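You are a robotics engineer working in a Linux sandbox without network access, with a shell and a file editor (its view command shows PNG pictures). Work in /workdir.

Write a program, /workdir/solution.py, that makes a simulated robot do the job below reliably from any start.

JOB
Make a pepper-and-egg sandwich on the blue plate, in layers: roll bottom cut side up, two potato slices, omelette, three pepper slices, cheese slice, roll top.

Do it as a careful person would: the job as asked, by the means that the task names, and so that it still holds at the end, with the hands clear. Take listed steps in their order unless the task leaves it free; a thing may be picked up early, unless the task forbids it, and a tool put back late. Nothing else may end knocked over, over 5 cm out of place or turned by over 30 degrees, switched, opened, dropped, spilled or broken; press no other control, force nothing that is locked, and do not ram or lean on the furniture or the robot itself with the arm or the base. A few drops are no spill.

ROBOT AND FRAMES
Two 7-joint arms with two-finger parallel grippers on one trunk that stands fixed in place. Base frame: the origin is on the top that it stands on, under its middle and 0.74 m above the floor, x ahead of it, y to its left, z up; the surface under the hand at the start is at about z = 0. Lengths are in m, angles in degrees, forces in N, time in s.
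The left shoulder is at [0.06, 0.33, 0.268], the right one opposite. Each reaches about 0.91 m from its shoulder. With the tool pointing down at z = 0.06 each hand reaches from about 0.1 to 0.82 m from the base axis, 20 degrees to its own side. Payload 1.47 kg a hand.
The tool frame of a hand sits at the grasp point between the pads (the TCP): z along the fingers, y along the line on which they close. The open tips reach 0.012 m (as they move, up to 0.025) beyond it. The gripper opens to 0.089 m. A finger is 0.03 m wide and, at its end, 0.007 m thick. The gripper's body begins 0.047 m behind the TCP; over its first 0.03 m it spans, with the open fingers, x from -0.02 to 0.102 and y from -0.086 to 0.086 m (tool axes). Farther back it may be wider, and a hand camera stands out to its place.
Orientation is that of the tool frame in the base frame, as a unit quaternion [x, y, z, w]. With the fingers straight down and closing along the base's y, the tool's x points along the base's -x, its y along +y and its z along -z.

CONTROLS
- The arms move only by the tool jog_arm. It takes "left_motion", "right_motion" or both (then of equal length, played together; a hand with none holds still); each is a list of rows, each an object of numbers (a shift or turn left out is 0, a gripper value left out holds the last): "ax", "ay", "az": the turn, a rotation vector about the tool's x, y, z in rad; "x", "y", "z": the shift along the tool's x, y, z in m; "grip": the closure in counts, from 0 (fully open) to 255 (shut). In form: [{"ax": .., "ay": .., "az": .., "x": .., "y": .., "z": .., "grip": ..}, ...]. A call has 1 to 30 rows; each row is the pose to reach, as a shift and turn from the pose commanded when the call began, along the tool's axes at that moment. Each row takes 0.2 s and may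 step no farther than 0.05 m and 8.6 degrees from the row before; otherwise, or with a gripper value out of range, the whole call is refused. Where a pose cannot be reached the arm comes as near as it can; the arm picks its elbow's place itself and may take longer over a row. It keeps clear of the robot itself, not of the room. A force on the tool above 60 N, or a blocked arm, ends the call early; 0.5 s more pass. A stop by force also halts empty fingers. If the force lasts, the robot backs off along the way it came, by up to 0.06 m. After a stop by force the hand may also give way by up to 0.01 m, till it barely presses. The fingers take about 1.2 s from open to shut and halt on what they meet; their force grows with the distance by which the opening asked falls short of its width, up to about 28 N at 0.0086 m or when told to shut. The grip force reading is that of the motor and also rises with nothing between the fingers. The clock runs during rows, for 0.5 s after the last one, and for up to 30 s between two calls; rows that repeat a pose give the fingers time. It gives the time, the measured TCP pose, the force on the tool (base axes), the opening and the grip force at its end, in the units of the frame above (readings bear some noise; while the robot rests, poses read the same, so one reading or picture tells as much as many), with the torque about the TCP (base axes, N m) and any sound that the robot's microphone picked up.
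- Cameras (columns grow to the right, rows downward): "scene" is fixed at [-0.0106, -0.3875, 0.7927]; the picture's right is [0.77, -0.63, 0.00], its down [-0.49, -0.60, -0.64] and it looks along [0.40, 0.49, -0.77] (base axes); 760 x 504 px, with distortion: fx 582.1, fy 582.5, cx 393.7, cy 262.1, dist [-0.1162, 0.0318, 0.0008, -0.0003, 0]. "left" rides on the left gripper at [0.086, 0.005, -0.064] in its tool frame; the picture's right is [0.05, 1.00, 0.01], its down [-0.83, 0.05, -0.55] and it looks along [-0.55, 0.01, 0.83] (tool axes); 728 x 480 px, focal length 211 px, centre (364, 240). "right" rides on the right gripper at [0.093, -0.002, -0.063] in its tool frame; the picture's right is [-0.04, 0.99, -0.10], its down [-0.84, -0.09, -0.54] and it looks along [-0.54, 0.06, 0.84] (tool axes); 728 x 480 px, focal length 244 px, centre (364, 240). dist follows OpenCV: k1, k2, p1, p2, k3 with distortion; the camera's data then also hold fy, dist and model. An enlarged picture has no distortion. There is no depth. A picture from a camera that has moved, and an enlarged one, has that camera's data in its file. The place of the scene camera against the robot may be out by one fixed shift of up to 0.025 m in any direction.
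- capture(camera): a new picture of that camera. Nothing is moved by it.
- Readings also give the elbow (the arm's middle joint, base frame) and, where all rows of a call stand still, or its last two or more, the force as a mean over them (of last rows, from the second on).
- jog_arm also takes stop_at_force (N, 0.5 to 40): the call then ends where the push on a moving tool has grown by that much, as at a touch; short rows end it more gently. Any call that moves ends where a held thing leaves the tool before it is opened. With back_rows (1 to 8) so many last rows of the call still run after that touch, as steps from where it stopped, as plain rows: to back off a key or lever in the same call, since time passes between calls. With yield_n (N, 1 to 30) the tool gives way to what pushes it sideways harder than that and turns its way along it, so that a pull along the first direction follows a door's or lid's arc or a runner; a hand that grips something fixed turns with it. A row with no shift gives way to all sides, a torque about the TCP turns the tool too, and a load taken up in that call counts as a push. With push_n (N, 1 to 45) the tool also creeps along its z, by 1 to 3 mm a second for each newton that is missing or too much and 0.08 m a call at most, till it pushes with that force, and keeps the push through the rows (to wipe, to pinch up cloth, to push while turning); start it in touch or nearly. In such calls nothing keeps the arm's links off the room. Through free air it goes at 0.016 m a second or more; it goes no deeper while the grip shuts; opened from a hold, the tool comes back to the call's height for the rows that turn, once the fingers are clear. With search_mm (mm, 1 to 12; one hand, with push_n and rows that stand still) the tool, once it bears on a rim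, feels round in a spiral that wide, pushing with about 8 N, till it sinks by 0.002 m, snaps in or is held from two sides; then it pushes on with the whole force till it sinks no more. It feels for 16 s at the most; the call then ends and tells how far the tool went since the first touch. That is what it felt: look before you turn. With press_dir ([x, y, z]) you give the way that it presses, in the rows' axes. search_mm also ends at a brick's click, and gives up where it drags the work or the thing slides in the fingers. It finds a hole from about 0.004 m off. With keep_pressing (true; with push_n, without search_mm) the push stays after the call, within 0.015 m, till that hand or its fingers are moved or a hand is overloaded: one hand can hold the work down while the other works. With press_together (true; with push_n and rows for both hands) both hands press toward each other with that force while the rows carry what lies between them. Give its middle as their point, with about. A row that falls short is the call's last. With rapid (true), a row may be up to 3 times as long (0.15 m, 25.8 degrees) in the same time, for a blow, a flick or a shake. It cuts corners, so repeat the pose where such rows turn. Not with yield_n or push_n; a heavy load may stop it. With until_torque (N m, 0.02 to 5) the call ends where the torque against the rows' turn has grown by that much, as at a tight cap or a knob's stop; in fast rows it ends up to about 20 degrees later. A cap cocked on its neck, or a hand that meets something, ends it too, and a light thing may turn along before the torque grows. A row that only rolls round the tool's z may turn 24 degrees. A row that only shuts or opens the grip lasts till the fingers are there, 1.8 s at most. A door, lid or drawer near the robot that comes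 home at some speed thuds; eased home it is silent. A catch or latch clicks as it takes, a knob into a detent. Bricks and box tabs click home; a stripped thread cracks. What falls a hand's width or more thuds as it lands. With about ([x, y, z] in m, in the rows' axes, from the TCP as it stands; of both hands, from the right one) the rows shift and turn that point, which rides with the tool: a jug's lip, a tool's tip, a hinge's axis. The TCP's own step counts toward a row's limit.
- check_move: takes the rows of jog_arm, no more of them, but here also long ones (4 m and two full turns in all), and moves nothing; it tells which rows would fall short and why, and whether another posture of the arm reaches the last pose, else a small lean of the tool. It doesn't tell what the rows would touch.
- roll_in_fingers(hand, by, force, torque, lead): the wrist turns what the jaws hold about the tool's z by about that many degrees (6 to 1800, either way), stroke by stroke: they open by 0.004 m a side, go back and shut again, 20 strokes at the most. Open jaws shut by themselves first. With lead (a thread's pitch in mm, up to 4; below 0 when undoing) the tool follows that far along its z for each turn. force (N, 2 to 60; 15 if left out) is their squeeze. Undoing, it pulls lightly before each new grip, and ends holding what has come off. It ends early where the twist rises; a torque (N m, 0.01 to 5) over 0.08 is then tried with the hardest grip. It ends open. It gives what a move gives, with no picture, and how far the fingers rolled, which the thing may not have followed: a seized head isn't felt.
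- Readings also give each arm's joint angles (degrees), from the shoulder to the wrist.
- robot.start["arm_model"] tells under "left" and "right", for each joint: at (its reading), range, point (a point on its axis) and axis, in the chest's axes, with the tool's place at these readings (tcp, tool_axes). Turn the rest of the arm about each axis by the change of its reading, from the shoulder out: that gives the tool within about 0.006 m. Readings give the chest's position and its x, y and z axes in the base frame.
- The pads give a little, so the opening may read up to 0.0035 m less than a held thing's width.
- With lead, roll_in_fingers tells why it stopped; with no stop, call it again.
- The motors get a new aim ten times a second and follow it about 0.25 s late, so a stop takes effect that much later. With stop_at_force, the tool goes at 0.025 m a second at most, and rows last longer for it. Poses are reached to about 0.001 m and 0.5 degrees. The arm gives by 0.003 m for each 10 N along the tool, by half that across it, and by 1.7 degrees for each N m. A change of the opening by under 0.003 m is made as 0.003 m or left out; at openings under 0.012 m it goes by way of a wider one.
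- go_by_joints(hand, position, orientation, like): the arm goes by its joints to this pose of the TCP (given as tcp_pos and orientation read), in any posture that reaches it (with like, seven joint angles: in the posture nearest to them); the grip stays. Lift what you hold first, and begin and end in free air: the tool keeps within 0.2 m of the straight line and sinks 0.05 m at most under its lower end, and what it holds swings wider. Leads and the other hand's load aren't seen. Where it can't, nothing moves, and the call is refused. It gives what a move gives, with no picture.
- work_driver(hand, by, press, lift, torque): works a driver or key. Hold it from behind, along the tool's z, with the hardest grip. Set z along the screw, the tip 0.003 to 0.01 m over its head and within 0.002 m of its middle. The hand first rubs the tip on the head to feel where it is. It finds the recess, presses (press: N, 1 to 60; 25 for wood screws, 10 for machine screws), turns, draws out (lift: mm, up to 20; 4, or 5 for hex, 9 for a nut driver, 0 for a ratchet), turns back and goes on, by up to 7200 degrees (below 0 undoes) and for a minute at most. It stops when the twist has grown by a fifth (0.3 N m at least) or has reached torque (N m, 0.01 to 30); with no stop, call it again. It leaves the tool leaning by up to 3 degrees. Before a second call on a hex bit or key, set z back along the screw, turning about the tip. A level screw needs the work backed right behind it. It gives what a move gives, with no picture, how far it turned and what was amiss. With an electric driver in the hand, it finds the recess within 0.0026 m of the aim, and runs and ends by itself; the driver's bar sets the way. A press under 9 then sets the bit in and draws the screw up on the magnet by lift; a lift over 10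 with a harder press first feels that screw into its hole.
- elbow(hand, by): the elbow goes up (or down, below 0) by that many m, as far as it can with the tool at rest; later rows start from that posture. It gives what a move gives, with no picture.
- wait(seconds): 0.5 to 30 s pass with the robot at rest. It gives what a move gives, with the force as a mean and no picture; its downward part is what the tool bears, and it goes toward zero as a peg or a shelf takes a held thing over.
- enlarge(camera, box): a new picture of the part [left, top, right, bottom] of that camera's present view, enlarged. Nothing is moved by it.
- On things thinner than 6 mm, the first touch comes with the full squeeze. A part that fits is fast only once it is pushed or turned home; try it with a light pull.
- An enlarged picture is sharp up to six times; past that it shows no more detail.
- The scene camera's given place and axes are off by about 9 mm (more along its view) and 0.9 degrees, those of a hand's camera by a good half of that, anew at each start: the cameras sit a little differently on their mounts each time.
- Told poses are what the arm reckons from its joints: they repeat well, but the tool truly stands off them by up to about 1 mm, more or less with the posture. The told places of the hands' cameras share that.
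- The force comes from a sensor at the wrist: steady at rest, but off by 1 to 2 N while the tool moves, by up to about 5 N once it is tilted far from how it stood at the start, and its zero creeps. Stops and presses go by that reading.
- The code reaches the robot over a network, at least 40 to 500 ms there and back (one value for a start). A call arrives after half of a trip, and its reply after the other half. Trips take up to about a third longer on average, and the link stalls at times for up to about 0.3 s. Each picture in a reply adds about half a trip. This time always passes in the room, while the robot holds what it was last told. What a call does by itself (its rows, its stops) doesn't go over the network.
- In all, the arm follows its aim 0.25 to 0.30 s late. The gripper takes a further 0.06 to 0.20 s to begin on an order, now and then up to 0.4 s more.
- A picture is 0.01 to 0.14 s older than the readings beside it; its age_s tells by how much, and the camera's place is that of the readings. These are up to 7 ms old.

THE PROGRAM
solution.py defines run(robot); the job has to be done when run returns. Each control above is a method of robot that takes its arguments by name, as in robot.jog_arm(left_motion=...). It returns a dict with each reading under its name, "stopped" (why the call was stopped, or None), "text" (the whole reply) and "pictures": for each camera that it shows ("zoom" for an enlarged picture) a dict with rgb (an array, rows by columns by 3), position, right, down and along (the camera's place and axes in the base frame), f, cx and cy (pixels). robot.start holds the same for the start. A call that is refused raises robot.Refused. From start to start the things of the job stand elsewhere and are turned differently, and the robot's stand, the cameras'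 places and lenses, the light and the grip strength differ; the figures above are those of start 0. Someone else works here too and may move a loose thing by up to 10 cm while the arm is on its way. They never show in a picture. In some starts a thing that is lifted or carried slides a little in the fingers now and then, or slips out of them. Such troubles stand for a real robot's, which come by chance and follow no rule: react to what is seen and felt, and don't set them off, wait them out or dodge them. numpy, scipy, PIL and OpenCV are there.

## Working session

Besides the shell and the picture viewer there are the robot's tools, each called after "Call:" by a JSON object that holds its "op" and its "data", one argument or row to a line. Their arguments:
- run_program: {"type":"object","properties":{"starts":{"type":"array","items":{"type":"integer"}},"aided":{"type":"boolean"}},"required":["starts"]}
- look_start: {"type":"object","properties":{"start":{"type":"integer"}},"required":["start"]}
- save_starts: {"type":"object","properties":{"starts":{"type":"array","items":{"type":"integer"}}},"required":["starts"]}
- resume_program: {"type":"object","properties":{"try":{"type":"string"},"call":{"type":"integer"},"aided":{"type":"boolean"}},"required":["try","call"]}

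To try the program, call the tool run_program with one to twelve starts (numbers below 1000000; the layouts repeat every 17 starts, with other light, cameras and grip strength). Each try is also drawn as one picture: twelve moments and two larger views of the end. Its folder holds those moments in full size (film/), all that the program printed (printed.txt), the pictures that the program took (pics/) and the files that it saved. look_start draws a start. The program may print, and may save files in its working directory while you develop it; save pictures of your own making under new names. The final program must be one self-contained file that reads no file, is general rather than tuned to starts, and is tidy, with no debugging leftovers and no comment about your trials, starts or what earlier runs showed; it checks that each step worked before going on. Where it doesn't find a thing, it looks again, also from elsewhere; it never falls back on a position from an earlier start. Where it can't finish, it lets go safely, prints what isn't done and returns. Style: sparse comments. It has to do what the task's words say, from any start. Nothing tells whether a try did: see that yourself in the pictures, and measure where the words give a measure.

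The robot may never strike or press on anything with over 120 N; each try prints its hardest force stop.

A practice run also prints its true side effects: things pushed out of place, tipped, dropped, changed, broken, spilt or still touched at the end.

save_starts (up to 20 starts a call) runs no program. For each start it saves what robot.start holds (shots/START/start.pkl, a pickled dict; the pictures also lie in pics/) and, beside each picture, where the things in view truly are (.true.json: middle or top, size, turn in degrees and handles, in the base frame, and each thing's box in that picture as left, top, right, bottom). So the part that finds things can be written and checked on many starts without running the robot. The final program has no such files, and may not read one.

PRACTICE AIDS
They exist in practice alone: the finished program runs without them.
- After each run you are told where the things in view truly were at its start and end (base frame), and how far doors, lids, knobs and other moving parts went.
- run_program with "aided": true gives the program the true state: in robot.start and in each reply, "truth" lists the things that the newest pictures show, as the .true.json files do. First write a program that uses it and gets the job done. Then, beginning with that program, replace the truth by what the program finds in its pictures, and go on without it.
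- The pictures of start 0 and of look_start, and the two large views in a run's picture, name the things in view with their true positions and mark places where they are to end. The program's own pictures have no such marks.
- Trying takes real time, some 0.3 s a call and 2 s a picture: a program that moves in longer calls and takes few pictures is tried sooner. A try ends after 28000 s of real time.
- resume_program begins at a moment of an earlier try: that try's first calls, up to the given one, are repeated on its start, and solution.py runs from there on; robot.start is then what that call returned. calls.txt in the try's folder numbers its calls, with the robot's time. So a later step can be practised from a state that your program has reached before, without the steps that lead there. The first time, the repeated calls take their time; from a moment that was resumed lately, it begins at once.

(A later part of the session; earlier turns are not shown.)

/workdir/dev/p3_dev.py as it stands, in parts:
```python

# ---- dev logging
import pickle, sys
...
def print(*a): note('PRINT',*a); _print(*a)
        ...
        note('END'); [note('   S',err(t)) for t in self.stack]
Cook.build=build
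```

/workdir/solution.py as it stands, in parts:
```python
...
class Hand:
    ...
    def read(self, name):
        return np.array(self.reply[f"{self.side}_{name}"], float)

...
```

Call:
{"op": "run_program", "data": {
  "starts": [612000,612001,612002,612003,612004,612005,612006,612007,612008,612009,612010,612011]
}}

```text
start 612000: the program ran to its end; ended at 1159 s after 693 calls; force stops 0; side effects: none; picture: runs/077_start612000/film.png
truly, at the start (base frame, m): roll bottom middle [0.545, 0.188, 0.009], turned 91.0 degrees; potato slice middle [0.345, -0.279, 0.021], turned -19.0 degrees; potato slice middle [0.44, -0.273, 0.021], turned -7.0 degrees; omelette middle [0.261, -0.18, 0.023], turned 91.0 degrees; roasted pepper slice middle [0.33, -0.156, 0.02], turned -48.0 degrees; roasted pepper slice middle [0.376, -0.144, 0.02], turned 125.0 degrees; roasted pepper slice middle [0.446, -0.178, 0.02], turned -83.0 degrees; cheese slice middle [0.245, 0.243, 0.038], turned 107.0 degrees; roll top middle [0.169, 0.214, 0.019], turned 90.0 degrees; blue oval plate middle [0.312, 0.048, 0.02], turned -74.0 degrees; black griddle middle [0.339, -0.207, 0.018], turned 87.0 degrees; beech cutting board middle [0.34, 0.001, 0.006], turned -89.0 degrees; cheddar block middle [0.242, 0.247, 0.024], turned 97.0 degrees
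truly, at the end (base frame, m): roll bottom middle [0.312, 0.049, 0.025], turned 106.0 degrees; potato slice middle [0.321, 0.017, 0.039], turned -74.0 degrees; potato slice middle [0.3, 0.087, 0.039], turned 106.0 degrees; omelette middle [0.311, 0.05, 0.052], turned 106.0 degrees; roasted pepper slice middle [0.313, 0.05, 0.064], turned 16.0 degrees; roasted pepper slice middle [0.301, 0.083, 0.064], turned -164.0 degrees; roasted pepper slice middle [0.322, 0.015, 0.064], turned 16.0 degrees; cheese slice middle [0.311, 0.047, 0.071], turned 104.0 degrees; roll top middle [0.166, 0.205, 0.014], turned 88.0 degrees; blue oval plate middle [0.312, 0.048, 0.02], turned -74.0 degrees; black griddle middle [0.339, -0.207, 0.018], turned 87.0 degrees; beech cutting board middle [0.34, 0.001, 0.006], turned -89.0 degrees; cheddar block middle [0.242, 0.247, 0.024], turned 97.0 degrees
Trying again: the roll top slipped out of the fingers.
Trying again: the roll top slipped out of the fingers.
Trying again: the roll top slipped out of the fingers.
Trying again: the right hand does not reach [0.27  0.192 0.2  ].
Trying again: the roll top slipped out of the fingers.
Trying again: the roll top slipped out of the fingers.
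Trying again: the roll top slipped out of the fingers.
Trying again: the roll top slipped out of the fingers.
Trying again: the roll top slipped out of the fingers.
Not finished: the roll top slipped out of the fingers. Still to be laid: roll top.

start 612001: the program ran to its end; ended at 524 s after 292 calls; force stops 0; side effects: none; picture: runs/077_start612001/film.png
truly, at the start (base frame, m): roll bottom middle [0.339, 0.295, 0.018], turned 87.0 degrees; potato slice middle [0.315, -0.305, 0.019], turned 137.0 degrees; potato slice middle [0.389, -0.345, 0.019], turned -23.0 degrees; omelette middle [0.237, -0.266, 0.021], turned 88.0 degrees; roasted pepper slice middle [0.318, -0.204, 0.018], turned -98.0 degrees; roasted pepper slice middle [0.363, -0.228, 0.018], turned -69.0 degrees; roasted pepper slice middle [0.406, -0.235, 0.018], turned 120.0 degrees; cheese slice middle [0.232, 0.186, 0.037], turned -99.0 degrees; roll top middle [0.461, -0.044, 0.02], turned 71.0 degrees; blue oval plate middle [0.287, -0.008, 0.018], turned -104.0 degrees; black griddle middle [0.306, -0.266, 0.016], turned 90.0 degrees; beech cutting board middle [0.305, -0.043, 0.004], turned -90.0 degrees; cheddar block middle [0.23, 0.187, 0.022], turned 92.0 degrees
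truly, at the end (base frame, m): roll bottom middle [0.29, -0.007, 0.023], turned 77.0 degrees; potato slice middle [0.281, -0.043, 0.037], turned -11.0 degrees; omelette middle [0.29, -0.007, 0.05], turned 76.0 degrees; roasted pepper slice middle [0.3, 0.029, 0.062], turned -13.0 degrees; roasted pepper slice middle [0.28, -0.041, 0.062], turned 167.0 degrees; roasted pepper slice middle [0.29, -0.006, 0.062], turned -14.0 degrees; cheese slice middle [0.289, -0.005, 0.069], turned -102.0 degrees; roll top middle [0.289, -0.007, 0.085], turned 76.0 degrees; blue oval plate middle [0.287, -0.008, 0.018], turned -104.0 degrees; black griddle middle [0.306, -0.266, 0.016], turned 90.0 degrees; beech cutting board middle [0.305, -0.043, 0.004], turned -90.0 degrees; cheddar block middle [0.23, 0.187, 0.022], turned 92.0 degrees
Trying again: the potato slice is no longer where it was seen.

start 612002: the program ran to its end; ended at 645 s after 310 calls; force stops 0; side effects: none; picture: runs/077_start612002/film.png
truly, at the start (base frame, m): roll bottom middle [0.471, -0.017, 0.008], turned -88.0 degrees; potato slice middle [0.287, -0.359, 0.021], turned 34.0 degrees; potato slice middle [0.385, -0.368, 0.021], turned -12.0 degrees; omelette middle [0.219, -0.292, 0.023], turned -87.0 degrees; roasted pepper slice middle [0.292, -0.241, 0.02], turned -95.0 degrees; roasted pepper slice middle [0.339, -0.252, 0.02], turned 118.0 degrees; roasted pepper slice middle [0.385, -0.236, 0.02], turned 116.0 degrees; cheese slice middle [0.197, 0.18, 0.036], turned -93.0 degrees; roll top middle [0.272, 0.179, 0.025], turned 80.0 degrees; blue oval plate middle [0.261, -0.046, 0.02], turned -91.0 degrees; beech cutting board middle [0.289, -0.065,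 0.006], turned -91.0 degrees; black griddle middle [0.29, -0.293, 0.018], turned 89.0 degrees
truly, at the end (base frame, m): roll bottom middle [0.262, -0.046, 0.025], turned -90.0 degrees; potato slice middle [0.262, -0.08, 0.038], turned 91.0 degrees; omelette middle [0.262, -0.047, 0.051], turned -90.0 degrees; roasted pepper slice middle [0.262, -0.082, 0.063], turned 0.0 degrees; roasted pepper slice middle [0.262, -0.045, 0.063], turned 0.0 degrees; roasted pepper slice middle [0.263, -0.01, 0.063], turned 0.0 degrees; cheese slice middle [0.262, -0.047, 0.069], turned -90.0 degrees; roll top middle [0.261, -0.046, 0.085], turned 90.0 degrees; blue oval plate middle [0.261, -0.046, 0.02], turned -91.0 degrees; beech cutting board middle [0.289, -0.065, 0.006], turned -91.0 degrees; black griddle middle [0.29, -0.293, 0.018], turned 89.0 degrees; cheddar block middle [0.202, 0.182, 0.023], turned 89.0 degrees
Trying again: the roll bottom has something in the fingers' way.

start 612003: the program ran to its end; ended at 635 s after 296 calls; force stops 0; side effects: none; picture: runs/077_start612003/film.png
truly, at the start (base frame, m): roll bottom middle [0.398, 0.196, 0.016], turned 91.0 degrees; potato slice middle [0.371, -0.256, 0.017], turned 105.0 degrees; potato slice middle [0.443, -0.268, 0.017], turned -19.0 degrees; omelette middle [0.279, -0.233, 0.019], turned 90.0 degrees; roasted pepper slice middle [0.331, -0.16, 0.015], turned -76.0 degrees; roasted pepper slice middle [0.385, -0.179, 0.015], turned -89.0 degrees; roasted pepper slice middle [0.429, -0.133, 0.015], turned 135.0 degrees; cheese slice middle [0.222, 0.249, 0.035], turned -87.0 degrees; roll top middle [0.307, 0.277, 0.021], turned 111.0 degrees; blue oval plate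 middle [0.289, 0.052, 0.016], turned -101.0 degrees; black griddle middle [0.343, -0.217, 0.014], turned 104.0 degrees; beech cutting board middle [0.319, 0.016, 0.001], turned -85.0 degrees; cheddar block middle [0.222, 0.252, 0.02], turned 102.0 degrees
truly, at the end (base frame, m): roll bottom middle [0.29, 0.051, 0.021], turned 79.0 degrees; potato slice middle [0.283, 0.015, 0.035], turned -99.0 degrees; omelette middle [0.29, 0.054, 0.048], turned 79.0 degrees; roasted pepper slice middle [0.291, 0.052, 0.06], turned -11.0 degrees; roasted pepper slice middle [0.298, 0.086, 0.06], turned -11.0 degrees; roasted pepper slice middle [0.283, 0.018, 0.06], turned -11.0 degrees; cheese slice middle [0.29, 0.051, 0.066], turned -102.0 degrees; roll top middle [0.29, 0.052, 0.082], turned 79.0 degrees; blue oval plate middle [0.289, 0.051, 0.016], turned -101.0 degrees; black griddle middle [0.343, -0.217, 0.014], turned 104.0 degrees; beech cutting board middle [0.319, 0.016, 0.001], turned -85.0 degrees; cheddar block middle [0.222, 0.252, 0.02], turned 102.0 degrees
Trying again: the roll bottom is no longer where it was seen.

start 612004: the program ran to its end; ended at 671 s after 404 calls; force stops 0; side effects: none; picture: runs/077_start612004/film.png
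truly, at the start (base frame, m): roll bottom middle [0.531, 0.015, 0.007], turned 113.0 degrees; potato slice middle [0.413, -0.276, 0.012], turned 68.0 degrees; potato slice middle [0.427, -0.2, 0.012], turned -121.0 degrees; omelette middle [0.343, -0.354, 0.014], turned -168.0 degrees; roasted pepper slice middle [0.287, -0.29, 0.011], turned -15.0 degrees; roasted pepper slice middle [0.284, -0.24, 0.011], turned 180.0 degrees; roasted pepper slice middle [0.294, -0.191, 0.011], turned 168.0 degrees; cheese slice middle [0.297, 0.199, 0.029], turned -174.0 degrees; roll top middle [0.465, 0.294, 0.016], turned -10.0 degrees; blue oval plate middle [0.322, -0.023, 0.011], turned -76.0 degrees; black griddle middle [0.363, -0.284, 0.009], turned -177.0 degrees; beech cutting board middle [0.366, -0.052, -0.004], turned -93.0 degrees; cheddar block middle [0.294, 0.194, 0.014], turned 161.0 degrees
truly, at the end (base frame, m): roll bottom middle [0.322, -0.023, 0.016], turned 104.0 degrees; potato slice middle [0.331, -0.057, 0.03], turned 105.0 degrees; potato slice middle [0.312, 0.013, 0.03], turned -77.0 degrees; omelette middle [0.322, -0.023, 0.043], turned -76.0 degrees; roasted pepper slice middle [0.32, -0.023, 0.055], turned -165.0 degrees; roasted pepper slice middle [0.312, 0.013, 0.055], turned 15.0 degrees; roasted pepper slice middle [0.33, -0.056, 0.055], turned -165.0 degrees; roll top middle [0.321, -0.023, 0.078], turned -76.0 degrees; blue oval plate middle [0.322, -0.023, 0.011], turned -76.0 degrees; black griddle middle [0.363, -0.284, 0.009], turned -177.0 degrees; beech cutting board middle [0.366, -0.052, -0.004], turned -93.0 degrees; cheddar block middle [0.294, 0.194, 0.014], turned 161.0 degrees
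Trying again: the potato slice slipped out of the fingers.
Trying again: the roll top slipped out of the fingers.
Trying again: the roll top slipped out of the fingers.

start 612005: the program ran to its end; ended at 554 s after 272 calls; force stops 0; side effects: none; picture: runs/077_start612005/film.png
truly, at the start (base frame, m): roll bottom middle [0.523, 0.082, 0.006], turned 148.0 degrees; potato slice middle [0.319, -0.36, 0.011], turned -24.0 degrees; potato slice middle [0.406, -0.358, 0.011], turned 11.0 degrees; omelette middle [0.252, -0.319, 0.013], turned -92.0 degrees; roasted pepper slice middle [0.313, -0.282, 0.01], turned -111.0 degrees; roasted pepper slice middle [0.358, -0.269, 0.01], turned 58.0 degrees; roasted pepper slice middle [0.433, -0.26, 0.01], turned -79.0 degrees; cheese slice middle [0.272, 0.159, 0.027], turned -65.0 degrees; roll top middle [0.408, 0.25, 0.015], turned 67.0 degrees; blue oval plate middle [0.311, -0.05, 0.01], turned -105.0 degrees; beech cutting board middle [0.334, -0.083, -0.004], turned -92.0 degrees; black griddle middle [0.315, -0.308, 0.008], turned 88.0 degrees; cheddar block middle [0.277, 0.157, 0.013], turned 117.0 degrees
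truly, at the end (base frame, m): roll bottom middle [0.311, -0.049, 0.015], turned 75.0 degrees; potato slice middle [0.321, -0.013, 0.029], turned 76.0 degrees; omelette middle [0.312, -0.05, 0.042], turned -105.0 degrees; roasted pepper slice middle [0.313, -0.048, 0.054], turned -15.0 degrees; roasted pepper slice middle [0.318, -0.013, 0.054], turned 166.0 degrees; roasted pepper slice middle [0.303, -0.083, 0.054], turned -15.0 degrees; cheese slice middle [0.312, -0.049, 0.061], turned -105.0 degrees; roll top middle [0.313, -0.048, 0.077], turned 75.0 degrees; blue oval plate middle [0.311, -0.05, 0.01], turned -105.0 degrees; beech cutting board middle [0.334, -0.083, -0.004], turned -92.0 degrees; black griddle middle [0.315, -0.308, 0.008], turned 88.0 degrees; cheddar block middle [0.277, 0.157, 0.013], turned 117.0 degrees

start 612006: the program ran to its end; ended at 533 s after 297 calls; force stops 0; side effects: none; picture: runs/077_start612006/film.png
truly, at the start (base frame, m): roll bottom middle [0.313, -0.407, 0.023], turned -173.0 degrees; potato slice middle [0.339, -0.327, 0.019], turned 120.0 degrees; potato slice middle [0.381, -0.26, 0.019], turned -76.0 degrees; omelette middle [0.393, 0.209, 0.018], turned -85.0 degrees; roasted pepper slice middle [0.249, -0.348, 0.019], turned -4.0 degrees; roasted pepper slice middle [0.261, -0.308, 0.019], turned -15.0 degrees; roasted pepper slice middle [0.251, -0.246, 0.019], turned 9.0 degrees; cheese slice middle [0.274, 0.156, 0.037], turned -108.0 degrees; roll top middle [0.459, 0.037, 0.024], turned -149.0 degrees; blue oval plate middle [0.301, -0.067, 0.019], turned -110.0 degrees; beech cutting board middle [0.336, -0.081, 0.004], turned -95.0 degrees; cheddar block middle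 [0.276, 0.161, 0.022], turned 78.0 degrees; black griddle middle [0.305, -0.34, 0.016], turned 177.0 degrees; napkin middle [0.075, -0.577, 0.016], its own corners [[0.126, -0.554, -0.001], [0.166, -0.635, -0.001], [0.065, -0.645, -0.001], [0.008, -0.444, -0.001]], 33% lying open
truly, at the end (base frame, m): roll bottom middle [0.302, -0.066, 0.024], turned -109.0 degrees; potato slice middle [0.313, -0.033, 0.037], turned 71.0 degrees; potato slice middle [0.29, -0.102, 0.037], turned -108.0 degrees; omelette middle [0.301, -0.066, 0.05], turned -109.0 degrees; roasted pepper slice middle [0.313, -0.032, 0.062], turned 161.0 degrees; roasted pepper slice middle [0.302, -0.067, 0.062], turned -18.0 degrees; roasted pepper slice middle [0.288, -0.1, 0.062], turned -19.0 degrees; cheese slice middle [0.301, -0.067, 0.069], turned -109.0 degrees; roll top middle [0.302, -0.066, 0.085], turned -109.0 degrees; blue oval plate middle [0.301, -0.067, 0.019], turned -110.0 degrees; beech cutting board middle [0.336, -0.081, 0.004], turned -95.0 degrees; cheddar block middle [0.276, 0.161, 0.022], turned 78.0 degrees; black griddle middle [0.305, -0.34, 0.016], turned 177.0 degrees; napkin middle [0.075, -0.577, 0.016], its own corners [[0.126, -0.554, -0.001], [0.166, -0.635, -0.001], [0.065, -0.645, -0.001], [0.008, -0.444, -0.001]], 33% lying open
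Trying again: the roll bottom has something in the fingers' way.

start 612007: the program ran to its end; ended at 614 s after 322 calls; force stops 0; side effects: none; picture: runs/077_start612007/film.png
truly, at the start (base frame, m): roll bottom middle [0.554, 0.22, 0.008], turned -176.0 degrees; potato slice middle [0.357, -0.324, 0.014], turned 73.0 degrees; potato slice middle [0.434, -0.3, 0.014], turned 60.0 degrees; omelette middle [0.288, -0.255, 0.016], turned -92.0 degrees; roasted pepper slice middle [0.351, -0.206, 0.013], turned 64.0 degrees; roasted pepper slice middle [0.395, -0.206, 0.013], turned -102.0 degrees; roasted pepper slice middle [0.451, -0.208, 0.013], turned 99.0 degrees; cheese slice middle [0.275, 0.248, 0.031], turned 82.0 degrees; roll top middle [0.522, 0.026, 0.015], turned 135.0 degrees; blue oval plate middle [0.339, -0.008, 0.013], turned -89.0 degrees; beech cutting board middle [0.355, -0.023, -0.002], turned -92.0 degrees; black griddle middle [0.35, -0.255, 0.011], turned 90.0 degrees; cheddar block middle [0.276, 0.246, 0.016], turned 73.0 degrees
truly, at the end (base frame, m): roll bottom middle [0.339, -0.009, 0.018], turned 91.0 degrees; omelette middle [0.34, -0.009, 0.045], turned -89.0 degrees; roasted pepper slice middle [0.338, 0.028, 0.057], turned -179.0 degrees; roasted pepper slice middle [0.34, -0.007, 0.057], turned 1.0 degrees; roasted pepper slice middle [0.34, -0.044, 0.057], turned -177.0 degrees; cheese slice middle [0.341, -0.008, 0.063], turned 89.0 degrees; roll top middle [0.34, -0.009, 0.079], turned 91.0 degrees; blue oval plate middle [0.339, -0.008, 0.013], turned -89.0 degrees; beech cutting board middle [0.355, -0.023, -0.002], turned -92.0 degrees; black griddle middle [0.35, -0.255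, 0.011], turned 90.0 degrees; cheddar block middle [0.276, 0.246, 0.016], turned 73.0 degrees
Trying again: the omelette slipped out of the fingers.

start 612008: the program ran to its end; ended at 620 s after 310 calls; force stops 0; side effects: none; picture: runs/077_start612008/film.png
truly, at the start (base frame, m): roll bottom middle [0.3, -0.315, 0.018], turned 101.0 degrees; potato slice middle [0.373, -0.325, 0.015], turned 73.0 degrees; potato slice middle [0.454, -0.351, 0.015], turned -55.0 degrees; omelette middle [0.415, 0.083, 0.013], turned 96.0 degrees; roasted pepper slice middle [0.345, -0.257, 0.014], turned -76.0 degrees; roasted pepper slice middle [0.405, -0.223, 0.014], turned -90.0 degrees; roasted pepper slice middle [0.439, -0.242, 0.014], turned -84.0 degrees; cheese slice middle [0.198, 0.132, 0.033], turned 88.0 degrees; roll top middle [0.385, 0.281, 0.019], turned 87.0 degrees; blue oval plate middle [0.296, -0.049, 0.014], turned -85.0 degrees; black griddle middle [0.36, -0.295, 0.012], turned 97.0 degrees; beech cutting board middle [0.326, -0.075, 0.0], turned -83.0 degrees; cheddar block middle [0.201, 0.132, 0.018], turned -94.0 degrees
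truly, at the end (base frame, m): roll bottom middle [0.296, -0.048, 0.019], turned 95.0 degrees; potato slice middle [0.294, -0.012, 0.033], turned 97.0 degrees; potato slice middle [0.3, -0.083, 0.033], turned -83.0 degrees; omelette middle [0.297, -0.047, 0.046], turned 95.0 degrees; roasted pepper slice middle [0.292, -0.012, 0.058], turned -175.0 degrees; roasted pepper slice middle [0.301, -0.083, 0.058], turned 4.0 degrees; roasted pepper slice middle [0.297, -0.048, 0.058], turned 5.0 degrees; cheese slice middle [0.295, -0.049, 0.065], turned 94.0 degrees; roll top middle [0.296, -0.048, 0.081], turned 95.0 degrees; blue oval plate middle [0.296, -0.049, 0.014], turned -85.0 degrees; black griddle middle [0.36, -0.295, 0.012], turned 97.0 degrees; beech cutting board middle [0.326, -0.075, 0.0], turned -83.0 degrees; cheddar block middle [0.201, 0.132, 0.018], turned -94.0 degrees
Trying again: the roll bottom is no longer where it was seen.
Trying again: the sandwich is not as it was left.

start 612009: the program ran to its end; ended at 638 s after 360 calls; force stops 0; side effects: none; picture: runs/077_start612009/film.png
truly, at the start (base frame, m): roll bottom middle [0.574, 0.147, 0.013], turned -176.0 degrees; potato slice middle [0.363, -0.298, 0.019], turned -179.0 degrees; potato slice middle [0.44, -0.31, 0.019], turned -26.0 degrees; omelette middle [0.298, -0.248, 0.021], turned -98.0 degrees; roasted pepper slice middle [0.367, -0.201, 0.018], turned -54.0 degrees; roasted pepper slice middle [0.414, -0.192, 0.018], turned -79.0 degrees; roasted pepper slice middle [0.46, -0.199, 0.018], turned 125.0 degrees; cheese slice middle [0.3, 0.225, 0.038], turned -174.0 degrees; roll top middle [0.55, 0.281, 0.022], turned -11.0 degrees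; blue oval plate middle [0.357, -0.006, 0.018], turned -105.0 degrees; cheddar block middle [0.3, 0.231, 0.022], turned -173.0 degrees; black griddle middle [0.364, -0.255, 0.016], turned 84.0 degrees; beech cutting board middle [0.376, -0.019, 0.004], turned -94.0 degrees
truly, at the end (base frame, m): roll bottom middle [0.358, -0.005, 0.023], turned 75.0 degrees; potato slice middle [0.346, -0.045, 0.037], turned -105.0 degrees; omelette middle [0.357, -0.008, 0.05], turned -105.0 degrees; roasted pepper slice middle [0.368, 0.029, 0.062], turned -15.0 degrees; roasted pepper slice middle [0.349, -0.039, 0.062], turned -15.0 degrees; roasted pepper slice middle [0.355, -0.004, 0.062], turned 165.0 degrees; cheese slice middle [0.358, -0.006, 0.069], turned -106.0 degrees; roll top middle [0.357, -0.005, 0.085], turned 74.0 degrees; blue oval plate middle [0.357, -0.006, 0.018], turned -105.0 degrees; cheddar block middle [0.3, 0.231, 0.022], turned -173.0 degrees; black griddle middle [0.364, -0.255, 0.016], turned 84.0 degrees; beech cutting board middle [0.376, -0.019, 0.004], turned -94.0 degrees
Trying again: the cheese slice slipped out of the fingers.
Trying again: the cheese slice slipped out of the fingers.

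start 612010: the program ran to its end; ended at 542 s after 267 calls; force stops 0; side effects: none; picture: runs/077_start612010/film.png
truly, at the start (base frame, m): roll bottom middle [0.49, 0.315, 0.011], turned 37.0 degrees; potato slice middle [0.441, -0.333, 0.013], turned -48.0 degrees; potato slice middle [0.51, -0.335, 0.013], turned -142.0 degrees; omelette middle [0.352, -0.291, 0.015], turned 119.0 degrees; roasted pepper slice middle [0.39, -0.217, 0.011], turned -117.0 degrees; roasted pepper slice middle [0.451, -0.228, 0.011], turned -94.0 degrees; roasted pepper slice middle [0.51, -0.233, 0.011], turned -50.0 degrees; cheese slice middle [0.29, 0.18, 0.029], turned 0.0 degrees; roll top middle [0.227, -0.001, 0.013], turned 102.0 degrees; blue oval plate middle [0.374, -0.043, 0.011], turned -71.0 degrees; cheddar block middle [0.29, 0.183, 0.015], turned 160.0 degrees; black griddle middle [0.421, -0.277, 0.01], turned 101.0 degrees; beech cutting board middle [0.394, -0.045, -0.003], turned -85.0 degrees
truly, at the end (base frame, m): roll bottom middle [0.374, -0.041, 0.016], turned 109.0 degrees; potato slice middle [0.386, -0.073, 0.031], turned -159.0 degrees; omelette middle [0.374, -0.039, 0.044], turned 109.0 degrees; roasted pepper slice middle [0.375, -0.039, 0.055], turned 18.0 degrees; roasted pepper slice middle [0.363, -0.006, 0.056], turned 19.0 degrees; roasted pepper slice middle [0.386, -0.073, 0.055], turned -161.0 degrees; cheese slice middle [0.375, -0.04, 0.062], turned 109.0 degrees; roll top middle [0.375, -0.041, 0.078], turned 110.0 degrees; blue oval plate middle [0.374, -0.043, 0.011], turned -71.0 degrees; cheddar block middle [0.29, 0.183, 0.015], turned 160.0 degrees; black griddle middle [0.421, -0.277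, 0.01], turned 101.0 degrees; beech cutting board middle [0.394, -0.045, -0.003], turned -85.0 degrees

start 612011: the program ran to its end; ended at 589 s after 326 calls; force stops 0; side effects: none; picture: runs/077_start612011/film.png
truly, at the start (base frame, m): roll bottom middle [0.514, 0.186, 0.008], turned -19.0 degrees; potato slice middle [0.312, -0.172, 0.013], turned 41.0 degrees; potato slice middle [0.231, -0.199, 0.013], turned -121.0 degrees; omelette middle [0.393, -0.241, 0.015], turned 96.0 degrees; roasted pepper slice middle [0.309, -0.312, 0.012], turned 49.0 degrees; roasted pepper slice middle [0.276, -0.278, 0.012], turned 83.0 degrees; roasted pepper slice middle [0.227, -0.278, 0.012], turned -55.0 degrees; cheese slice middle [0.254, 0.257, 0.032], turned 86.0 degrees; roll top middle [0.343, 0.247, 0.017], turned 90.0 degrees; blue oval plate middle [0.315, 0.039, 0.012], turned -79.0 degrees; black griddle middle [0.322, -0.245, 0.01], turned -93.0 degrees; beech cutting board middle [0.33, -0.004, -0.002], turned -92.0 degrees
truly, at the end (base frame, m): roll bottom middle [0.315, 0.037, 0.017], turned -79.0 degrees; potato slice middle [0.324, -0.001, 0.031], turned 103.0 degrees; potato slice middle [0.308, 0.071, 0.031], turned 104.0 degrees; omelette middle [0.316, 0.042, 0.044], turned 101.0 degrees; roasted pepper slice middle [0.322, 0.004, 0.056], turned -168.0 degrees; roasted pepper slice middle [0.315, 0.038, 0.056], turned 12.0 degrees; roasted pepper slice middle [0.307, 0.072, 0.056], turned -169.0 degrees; cheese slice middle [0.316, 0.038, 0.063], turned 102.0 degrees; roll top middle [0.314, 0.036, 0.079], turned 102.0 degrees; blue oval plate middle [0.315, 0.039, 0.012], turned -79.0 degrees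; black griddle middle [0.322, -0.245, 0.01], turned -93.0 degrees; beech cutting board middle [0.33, -0.004, -0.002], turned -92.0 degrees; cheddar block middle [0.253, 0.259, 0.017], turned 93.0 degrees
Trying again: the potato slice slipped out of the fingers.
```

```bash
cd /workdir/dev; diff p2_v63.txt p2_task.py | head -230
```

```text
59d58
<     @property
61c60,69
<         return self.asked < OPEN and (self.squeeze > 1.2 or self.opening > self.asked + 0.8 * MM)
---
>         """Whether something is between the jaws; a faint squeeze is read several times."""
>         if self.asked >= OPEN:
>             return False
>         squeezes = [self.squeeze]
>         while np.mean(squeezes) < 0.35 + 0.9 / len(squeezes):
>             if len(squeezes) == 6:
>                 return False
>             self.wait()
>             squeezes.append(self.squeeze)
>         return True
124c132
<     def wait(self, seconds=0.6):
---
>     def wait(self, seconds=0.5):
199,205c207,212
<     def close_to(self, opening):
<         """Closes and waits till the jaws are at rest."""
<         self.set_opening(opening)
<         for _ in range(5):
<             before = self.opening
<             self.wait(0.5)
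<             if abs(self.opening - before) < 0.6 * MM:
---
>     def settle(self):
>         """Waits till the jaws are at rest."""
>         for _ in range(8):
>             opening, squeeze = self.opening, self.squeeze
>             self.wait()
>             if abs(self.opening - opening) < 0.6 * MM and abs(self.squeeze - squeeze) < 1.5:
210,217c217,225
<         Returns how far short they halted."""
<         self.close_to(opening)
<         if not self.holds:
<             self.close_to(opening - 3.5 * MM)
<         short = self.opening - self.asked
<         if short > 2.8 * MM:
<             self.set_opening(self.opening - 2.1 * MM)
<         return short
---
>         Tells whether it holds something."""
>         for asked in (opening, opening - 3.5 * MM):
>             self.set_opening(asked)
>             self.settle()
>             if self.opening - asked > 2.8 * MM:
>                 self.set_opening(self.opening - 2.1 * MM)
>             if self.holds():
>                 return True
>         return False
232,233c240,241
< PINCH = {BOTTOM: 15.7 * MM, POTATO: 3.8 * MM, OMELETTE: 4.6 * MM, PEPPER: 4.1 * MM, CHEESE: 3.2 * MM,
<          LID: 15.5 * MM}  # how far under its seen width the jaws are sent
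---
> PINCH = {BOTTOM: 8.5 * MM, POTATO: 3.8 * MM, OMELETTE: 4.6 * MM, PEPPER: 4.1 * MM, CHEESE: 3.2 * MM,
>          LID: 8.5 * MM}  # how far under its seen width the jaws are sent
285c293
<         self.pinches = dict(PINCH)
---
>         self.roll_openings = {BOTTOM: 0, LID: 0}
435c443
<         if hand.holds:
---
>         if hand.holds():
514c522,523
<         score, seen = refit(thing, views, slack((4, 4, 0.7), (0.5, 0.5), 4, 0.02), (3, 2, 1.5, 1))
---
>         score, seen = refit(thing, views, slack((4, 4, 0.7), (0.5, 0.5), 4, 0.02), (3, 2, 1.5, 1),
>                             LENGTHWISE if self.tried.total() < 3 else (0,))
551c560
<         asked = grip.width - self.pinches[thing.kind]
---
>         asked = grip.width - PINCH[thing.kind]
552a562,563
>         if thing.kind in self.roll_openings:  # a roll that has kept a dent is not pinched deeper by as much
>             asked = closed = self.roll_openings[thing.kind] = max(asked, self.roll_openings[thing.kind] - 0.6 * MM)
568,569c579,581
<         if short > 0.3 * height + 0.5 * MM + 1.5 * MM * self.tried.total():
<             self.nudge(thing, grip)
---
>         if touched and short > 0.3 * height + 0.5 * MM + 1.5 * MM * self.tried.total():
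>             if thing.kind is not CHEESE or short > 1.5 * height:  # a lower finger would push the block under it
>                 self.nudge(thing, grip)
577,578c589
<         firmness = hand.pinch(asked)
<         if not hand.holds:
---
>         if not hand.pinch(asked):
581,582d591
<         if thing.kind is BOTTOM:  # the top of a firm roll needs less of a pinch
<             self.pinches[LID] = PINCH[LID] - np.interp(firmness, (2.8 * MM, 4.8 * MM), (0, 3 * MM))
584c593,596
<         return replace(thing, pos=hand.rot.T @ (thing.pos - hand.pos) * [1, 0, 1], rot=hand.rot.T @ thing.rot)
---
>         held = replace(thing, pos=hand.rot.T @ (thing.pos - hand.pos) * [1, 0, 1], rot=hand.rot.T @ thing.rot)
>         hand.glide(hand.pos + up * 1.5 * MM)  # the jaws may shift as they take the weight
>         hand.settle()
>         return held
594,596c606,608
<             if not (arrived and self.hand.holds):
<                 self.hand.wait()
<             if not self.hand.holds:
---
>             if not arrived:
>                 self.hand.settle()
>             if not self.hand.holds():
672c684
<             if hand.holds:
---
>             if hand.holds():
682,683c694
<         score, thing = refit(thing, [self.hand.look()], slack((5, 5, 1), (1, 1), 5, 0.005),
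<                              shifts=np.array([0, -0.12, 0.12]) * thing.size[0])
---
>         score, thing = refit(thing, [self.hand.look()], slack((5, 5, 1), (1, 1), 5, 0.005), shifts=LENGTHWISE)
```

View /workdir/runs/077_start612000/film.png

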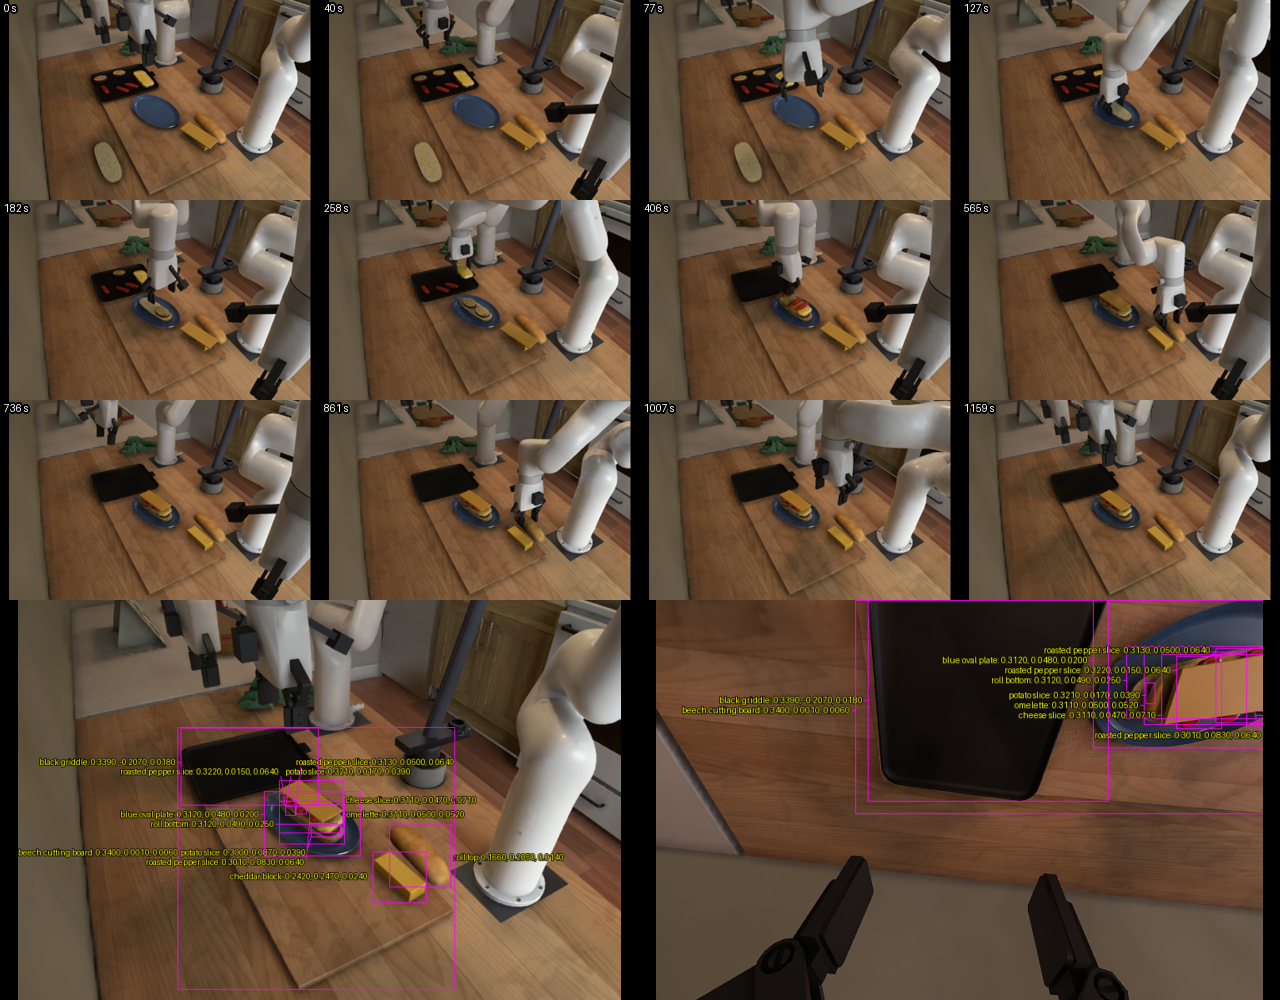

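```bash
cd /workdir; python3 - <<'E'
import glob,re,collections
B=collections.defaultdict(list)
for f in sorted(glob.glob('runs/*/printed.txt')):
    k=int(f[5:8]); s=open(f.replace('printed.txt','solution.py')).read(); t=open(f).read()
    if k>=20 and (s.rstrip().endswith('Cook.build=build') or 'dev logging' not in s):
        B[k].append('+'.join(x[:6] for x in re.findall(r'the ([a-z ]+) slipped',t)[:3]) or '.')
for k,v in B.items(): print(k,' '.join(v))
E
cat dev/x15.py; sed -n 285,345p runs/077_start612000/calls.txt | cut -c1-100 | tr '\n' ';'
```

```text
20 .
21 .
23 . . omelet+cheese . . . . . . . . .
24 . . . .
29 . . potato . . . . . .
33 . . . . . . . cheese . .
35 . . . . . . . . . pepper+roll t
36 .
37 .
38 .
39 .
40 .
41 .
43 .
44 .
45 .
46 .
47 .
49 . . . . . . . . . .
50 .
51 . . . . . . . . . . . .
54 . . . cheese+cheese . roll t . . . potato . .
55 .
56 .
57 .
58 .
59 .
61 .
63 . . roll b
64 .
65 .
66 .
67 .
72 cheese+roll t . . cheese . cheese . pepper
73 . . cheese . potato . . . . . cheese .
74 roll t . cheese . . . roll t . . . . .
75 . .
77 roll t+roll t+roll t . . . potato+roll t+roll t . . omelet . cheese+cheese . potato

# carry cycles with the rolls
REC=[]; CUR=[None]
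Hand.look=_look; refit=_refit; Cook.update=[c.cell_contents for c in Cook.update.__closure__ if c.cell_contents.__name__=='update'][0]
def rec(s,tag):
    if CUR[0] is not None and s.asked<0.053: CUR[0]['asked']=s.asked; CUR[0]['seq'].append((tag,s.reply['time'],round(s.opening*1000,1),s.squeeze,(s.reply['stopped'] or '')[:60],round(s.pos[2]*1000,1)))
wrapm(Hand,'jog',lambda s,r,rows,**k:rec(s,'g' if 'grip' in rows[0] else 'f' if k else 'm'))
wrapm(Hand,'wait',lambda s,r,*a:rec(s,'w'))
def run(robot):
    cook=Cook(robot); cook.first_survey(); dead=set()
    try:
        for kind in (LID,BOTTOM):
            for n in range(8):
                if kind in dead: continue
                CUR[0]=dict(kind=kind.name,seq=[]); REC.append(CUR[0])
                try:
                    thing=cook.find(kind)[0]; held=cook.pick(thing); h=cook.hand; origin=h.pos-UP*.0015,h.rot; CUR[0]['k']=len(CUR[0]['seq']); CUR[0]['z']=origin[0][2]
                    cook.bring(held,*cook.tool_pose(held,cook.target(held,0)))
                    cook.things.append(cook.lay(held,*origin)); cook.tried.clear(); CUR[0]['end']='ok'; cook.roll_openings[kind]+=0.6*MM
                    cook.things[-1].pos[2]=thing.pos[2]
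                except Setback as e:
                    CUR[0]['end']=str(e); CUR[0]=None; cook.let_go()
                except NotSeen: dead.add(kind)
    finally: pickle.dump(REC,open('rec.pkl','wb'))
    raise SystemExit
285 501.8 s wait;286 502.9 s wait;287 504.1 s wait;288 505.2 s wait;289 506.4 s wait;290 507.6 s wait;291 508.7 s wait;292 509.9 s wait;293 511.1 s wait;294 512.4 s jog_arm;295 514.5 s jog_arm;296 520.0 s jog_arm;297 521.4 s elbow;298 521.5 s capture;299 525.6 s jog_arm;300 525.7 s capture;301 529.7 s jog_arm;302 529.9 s capture;303 535.2 s jog_arm;304 536.5 s elbow;305 537.6 s elbow;306 537.8 s check_move;307 537.9 s check_move;308 539.0 s elbow;309 544.3 s jog_arm;310 550.2 s jog_arm;311 551.8 s elbow;312 553.3 s jog_arm;313 553.5 s capture;314 555.3 s jog_arm;315 556.9 s jog_arm;316 560.3 s jog_arm;317 561.4 s jog_arm;318 562.5 s jog_arm;319 562.7 s capture;320 564.8 s jog_arm;321 565.9 s wait;322 567.1 s wait;323 568.2 s wait;324 569.4 s wait;325 570.6 s wait;326 571.7 s jog_arm;327 572.8 s wait;328 574.3 s jog_arm;329 575.5 s wait;330 576.6 s wait;331 577.8 s wait;332 579.0 s wait;333 580.1 s wait;334 581.3 s wait;335 582.4 s wait;336 583.6 s wait;337 584.7 s wait;338 585.9 s wait;339 587.1 s wait;340 589.0 s jog_arm;341 591.1 s jog_arm;342 592.2 s elbow;343 596.3 s jog_arm;344 597.5 s elbow;345 597.6 s capture;
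```

```bash
cd /workdir; cat dev/rec6.py; for f in $(ls runs/*/rec.pkl | awk -F_ '!s[$1]++'); do d=$(dirname $f); echo "$d $(ls -d ${d%_*}_* | wc -l): $(grep -A12 -E '^# .*(roll|pinch|cycle)' $d/solution.py | grep -E '^# ' | tail -1) | $(grep -m1 '^PINCH' $d/solution.py | cut -c1-40)"; done; cat dev/x14.py | head -50
```

```text
import glob,pickle,sys,numpy as np
for f in sorted(glob.glob(f'/workdir/runs/{sys.argv[1]}/rec.pkl')):
    R=pickle.load(open(f,'rb'))
    for kind in ('roll top','roll bottom'):
        out=[]
        for r in R:
            if r['kind']!=kind: continue
            if 'k' not in r: out.append('['+r.get('end','unseen')[-14:]+']'); continue
            q,k=r['seq'],r['k']; z=[x[5] for x in q if x[0]=='f']
            out.append(f"{np.mean([x[3] for x in q[k-3:k]]):.1f}"+('L' if k>2 and np.ptp([x[2] for x in q[[x[0] for x in q].index('m')-1:k]])>.9 else '')+('C' if np.ptp([x[2] for x in q[k-1:]])>1.2 else '')+('!' if any(x[4] and x[0]=='m' for x in q[k:]) else '')+(f"({z[-1]-r['z']*1000:.0f})" if r['end']=='ok' else 'DROP'))
        print(f.split('/')[-2][9:],kind[5:8],*out)
runs/060_start29 8: # pinch depth experiment | PINCH = {BOTTOM: 15.3 * MM, POTATO: 3.8 
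runs/062_start29 6: # pinch shaping experiment | PINCH = {BOTTOM: 15.3 * MM, POTATO: 3.8 
runs/069_start29 4: # light pinch experiment | PINCH = {BOTTOM: 15.7 * MM, POTATO: 3.8 
runs/070_start29 4: # staged pinch experiment | PINCH = {BOTTOM: 15.7 * MM, POTATO: 3.8 
runs/071_start39 8: # carry cycles with the rolls | PINCH = {BOTTOM: 8.5 * MM, POTATO: 3.8 *

# staged pinch experiment
Hand.look=_look; refit=_refit; Cook.update=[c.cell_contents for c in Cook.update.__closure__ if c.cell_contents.__name__=='update'][0]
REC=[]
SCH=[(7,7.5,8,8.5,9,9.5,10),(7,8,9,10),(7,8.5,10),(7,10)]
def run(robot):
    cook=Cook(robot); cook.first_survey()
    for kind in (LID,BOTTOM):
      try:
        thing=cook.find(kind)[0]
        if thing.tilt>4: continue
        grip=cook.plan_grip(thing); twist=cook.choose_hand(grip); h=cook.hand; W=grip.width
        def rd(n):
            out=[(round((W-h.opening)*1000,1),h.squeeze,bool(h.reply['stopped']))]
            for _ in range(n): h.wait(.5); out.append((round((W-h.opening)*1000,1),h.squeeze,False))
            return out
        for n,sch in enumerate(SCH*5+[None]):
            rot=grip.rot@twist; h.move(h.pos+UP*.04); h.set_opening(OPEN)
            (h.travel if n==0 else h.move)(grip.tcp(rot,.06,OPEN),rot)
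            b,seen=refit(thing,[h.look()],slack((6,6,.7),(.5,.5),4,.04))
            change=seen.rot@thing.rot.T; grip=replace(grip,foot=seen.pos+change@(grip.foot-thing.pos),rot=change@grip.rot); thing.pos,thing.rot=seen.pos,seen.rot; rot=grip.rot@twist
            REC.append(dict(kind=kind.name,W=W,seen=seen.size[1],steps=[]))
            if sch is None or seen.size[1]<W-2.8*MM: break
            A=W-9*MM
            h.set_opening(grip.opening); h.move(grip.tcp(rot,.012,A),rot); h.feel(grip.tcp(rot,-.004,grip.opening))
            h.move(h.pos-rot[:,2]*(tip_reach(A)-tip_reach(grip.opening))+UP*(.6 if kind is LID else 2)*MM); p=h.pos
            for d in sch:
                t=h.reply['time']; h.set_opening(W-d*MM); t=h.reply['time']-t; REC[-1]['steps'].append((d,t,rd(3)))
            h.glide(p+UP*.005); REC[-1]['steps'].append((0,0,rd(3))); h.glide(p); h.set_opening(grip.opening)
      except Setback as e: _print(e)
      cook.let_go(); pickle.dump(REC,open('rec.pkl','wb'))
    raise SystemExit
```

```bash
cd /workdir; python3 dev/rec6.py '071*'; cat dev/rec.py | head -20; python3 dev/rec.py '060*' 2>&1 | cut -c1-260 | head -30
```

```text
39 top 2.0(0) 1.6(0) 1.9(1) 1.7(0) 1.6(1) 1.7(1) 2.0(0) 2.2(0)
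39 bot 2.0(0) 2.3(0) 2.2(1) 1.6(-1) 2.0(0) 2.2(0) 1.7(0) 1.7(-0)
45 top 1.8(0) 2.1!DROP 1.3(0) 1.4(0) 1.1(1) 1.1(1) 1.3(1) 1.6(0)
45 bot 1.5(1) 1.8(1) 1.5(0) 1.6(1) 1.5(1) 2.0(1) 1.8(2) 1.9(2)
459745 top 2.3(1) 1.6(1) 2.4(1) 1.2(0) 2.0(1) 1.6(1) 1.6(1) 1.8(1)
459745 bot 2.4(1) 1.5(-0) 1.3(0) 1.3(0) 1.3(0) 1.7(1) 1.5(0) 1.6(1)
61 top 2.2(1) 1.3(-0) 1.4(1) 1.2(1) 1.3(-1) 1.3(0) 1.1(-0) 1.2(1)
61 bot 1.9(0) 2.3(1) 1.9(0) 2.1(2) 2.1(1) 2.0(1) 1.5(0) 1.6(1)
65 top 3.8(0) 1.9DROP 2.1(-0) 2.3(-0) 3.5(1) 3.3(0) 1.8!DROP 2.3(0)
65 bot 3.6(0) 4.0(1) 2.1(-1) 3.4(0) 2.6(-0) 3.5(0) 2.2(-1) 1.8(0)
68 top 3.0C!DROP 3.9(1) 3.6(1) 3.7(0) 3.5(0) 3.8(1) 3.3(1) 3.5(1)
68 bot 3.6(0) 4.1(1) 3.6(1) 4.1(2) 3.7(0) 3.9(1) 3.5(2) 3.5(2)
73421 top 1.2(0) 1.7(0) 1.3(0) 1.8(1) 1.5(-0) 1.5(0) 0.9(0) 0.9(1)
73421 bot 1.6(-0) 4.7L(1) 1.4(1) 1.2(-0) 1.8(0) 0.7C(-1) 0.6(-2) 0.8(0)
800897 top 2.2(1) 1.6(0) 2.7(1) 1.6(0) 2.2(1) 1.6(1) 1.8(0) 2.7(1)
800897 bot 2.6(1) 2.8(2) 1.8(1) 2.6(1) 2.3(1) 1.0(-1) 1.8(2) 0.9(0)
import glob,pickle,sys,numpy as np
from collections import defaultdict
for f in sorted(glob.glob(f'/workdir/runs/{sys.argv[1]}/rec.pkl')):
    G=defaultdict(list)
    for r in pickle.load(open(f,'rb')): G[r['kind'][5:8],r['depth']].append(r)
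    for kind in ('top','bot'):
        out=[]
        for (k,d),v in sorted(G.items()):
            if k!=kind: continue
            s=''
            for r in v:
                a=r['asked']*1000; q=r['seq']; i=min([j for j,x in enumerate(q) if x[0]=='m']+[len(q)])
                odd=lambda x:abs(x[2]-x[3]/3-a)>1.8 or (x[4] and x[0]!='f')
                s+='D' if r.get('end')!='ok' else 'L' if any(map(odd,q[i:])) else 'e' if any(map(odd,q[1:i])) or q[0][4] else '.'
            out.append(f"{d}:{np.median([r['asked'] for r in v])*1000:.0f}/{np.median([x[3] for r in v for x in r['seq'][1:]]):.1f}{s}")
        print(f.split('start')[1][:-8].ljust(6),kind,' '.join(out))
29     top 7:49/1.3L.DD 8:49/1.5.DDL 9:48/1.6..e. 10:47/2.0.L.. 11:46/2.3..ee 12:41/3.8... 13:40/4.1...
29     bot 7:46/1.5e.e. 8:46/2.0Lee 9:45/1.6..ee 10:43/2.0..e 11:42/2.1Deee 12:38/4.2D.D 13:37/5.4..
39     top 7:51/1.8.... 8:50/2.2.... 9:49/2.3D... 10:48/2.9.... 11:47/3.3.... 12:46/3.9.e. 13:45/4.4...
39     bot 7:52/1.6.... 8:51/1.8.e.. 9:50/2.2.... 10:49/2.8.... 11:48/3.3.... 12:47/4.0... 13:46/4.5...
459745 top 7:49/0.8...D 8:48/1.3L... 9:47/1.4e..e 10:46/2.5.LeL 11:45/2.0e.Le 12:42/4.0..L 13:41/4.7...
459745 bot 7:50/1.2..D. 8:49/1.4.e.. 9:48/1.5.e.. 10:47/2.5L... 11:47/3.1eLe. 12:42/4.2... 13:41/5.6...
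47     top 7:51/1.1.... 8:50/1.5..Le 9:49/1.4..ee 10:48/1.9D..e 11:47/2.2LeeL 12:46/1.5e.. 13:45/2.2...
47     bot 7:51/1.1..Le 8:50/1.6.DL. 9:49/1.8.... 10:48/2.1..D. 11:49/2.4.e. 12:43/3.2.e. 13:40/3.8e..
64     top 7:50/1.4..e. 8:49/1.7e... 9:48/2.6..e. 10:47/2.4.L.. 11:46/3.5.e.. 12:45/3.5... 13:44/4.0...
64     bot 7:51/2.0.... 8:50/2.5.... 9:49/3.0.... 10:48/3.6.... 11:47/4.5... 12:46/5.3... 13:45/6.1...
67     top 7:50/4.4L.ee 8:49/4.4.Dee 9:48/5.9.... 10:47/7.0.... 11:46/8.0... 12:45/9.5... 13:44/10.8...
67     bot 7:51/4.2...D 8:50/5.5.... 9:49/5.8.... 10:48/7.2.... 11:47/8.8.... 12:45/10.7... 13:44/12.2...
68     top 7:51/2.4D..e 8:50/3.6...e 9:49/3.8D... 10:48/4.6D... 11:47/5.8.... 12:46/6.0... 13:45/7.5...
68     bot 7:51/2.8..e. 8:50/3.2.... 9:49/3.9.... 10:48/4.8.... 11:47/5.6.... 12:46/6.3... 13:45/7.9...
73421  top 7:50/1.0eD.. 8:49/1.2e... 9:48/1.5.... 10:47/1.9.... 11:46/2.5.Le.
73421  bot 7:52/0.9D 8:51/1.1. 9:50/1.6. 10:49/2.2. 11:48/2.4.
```

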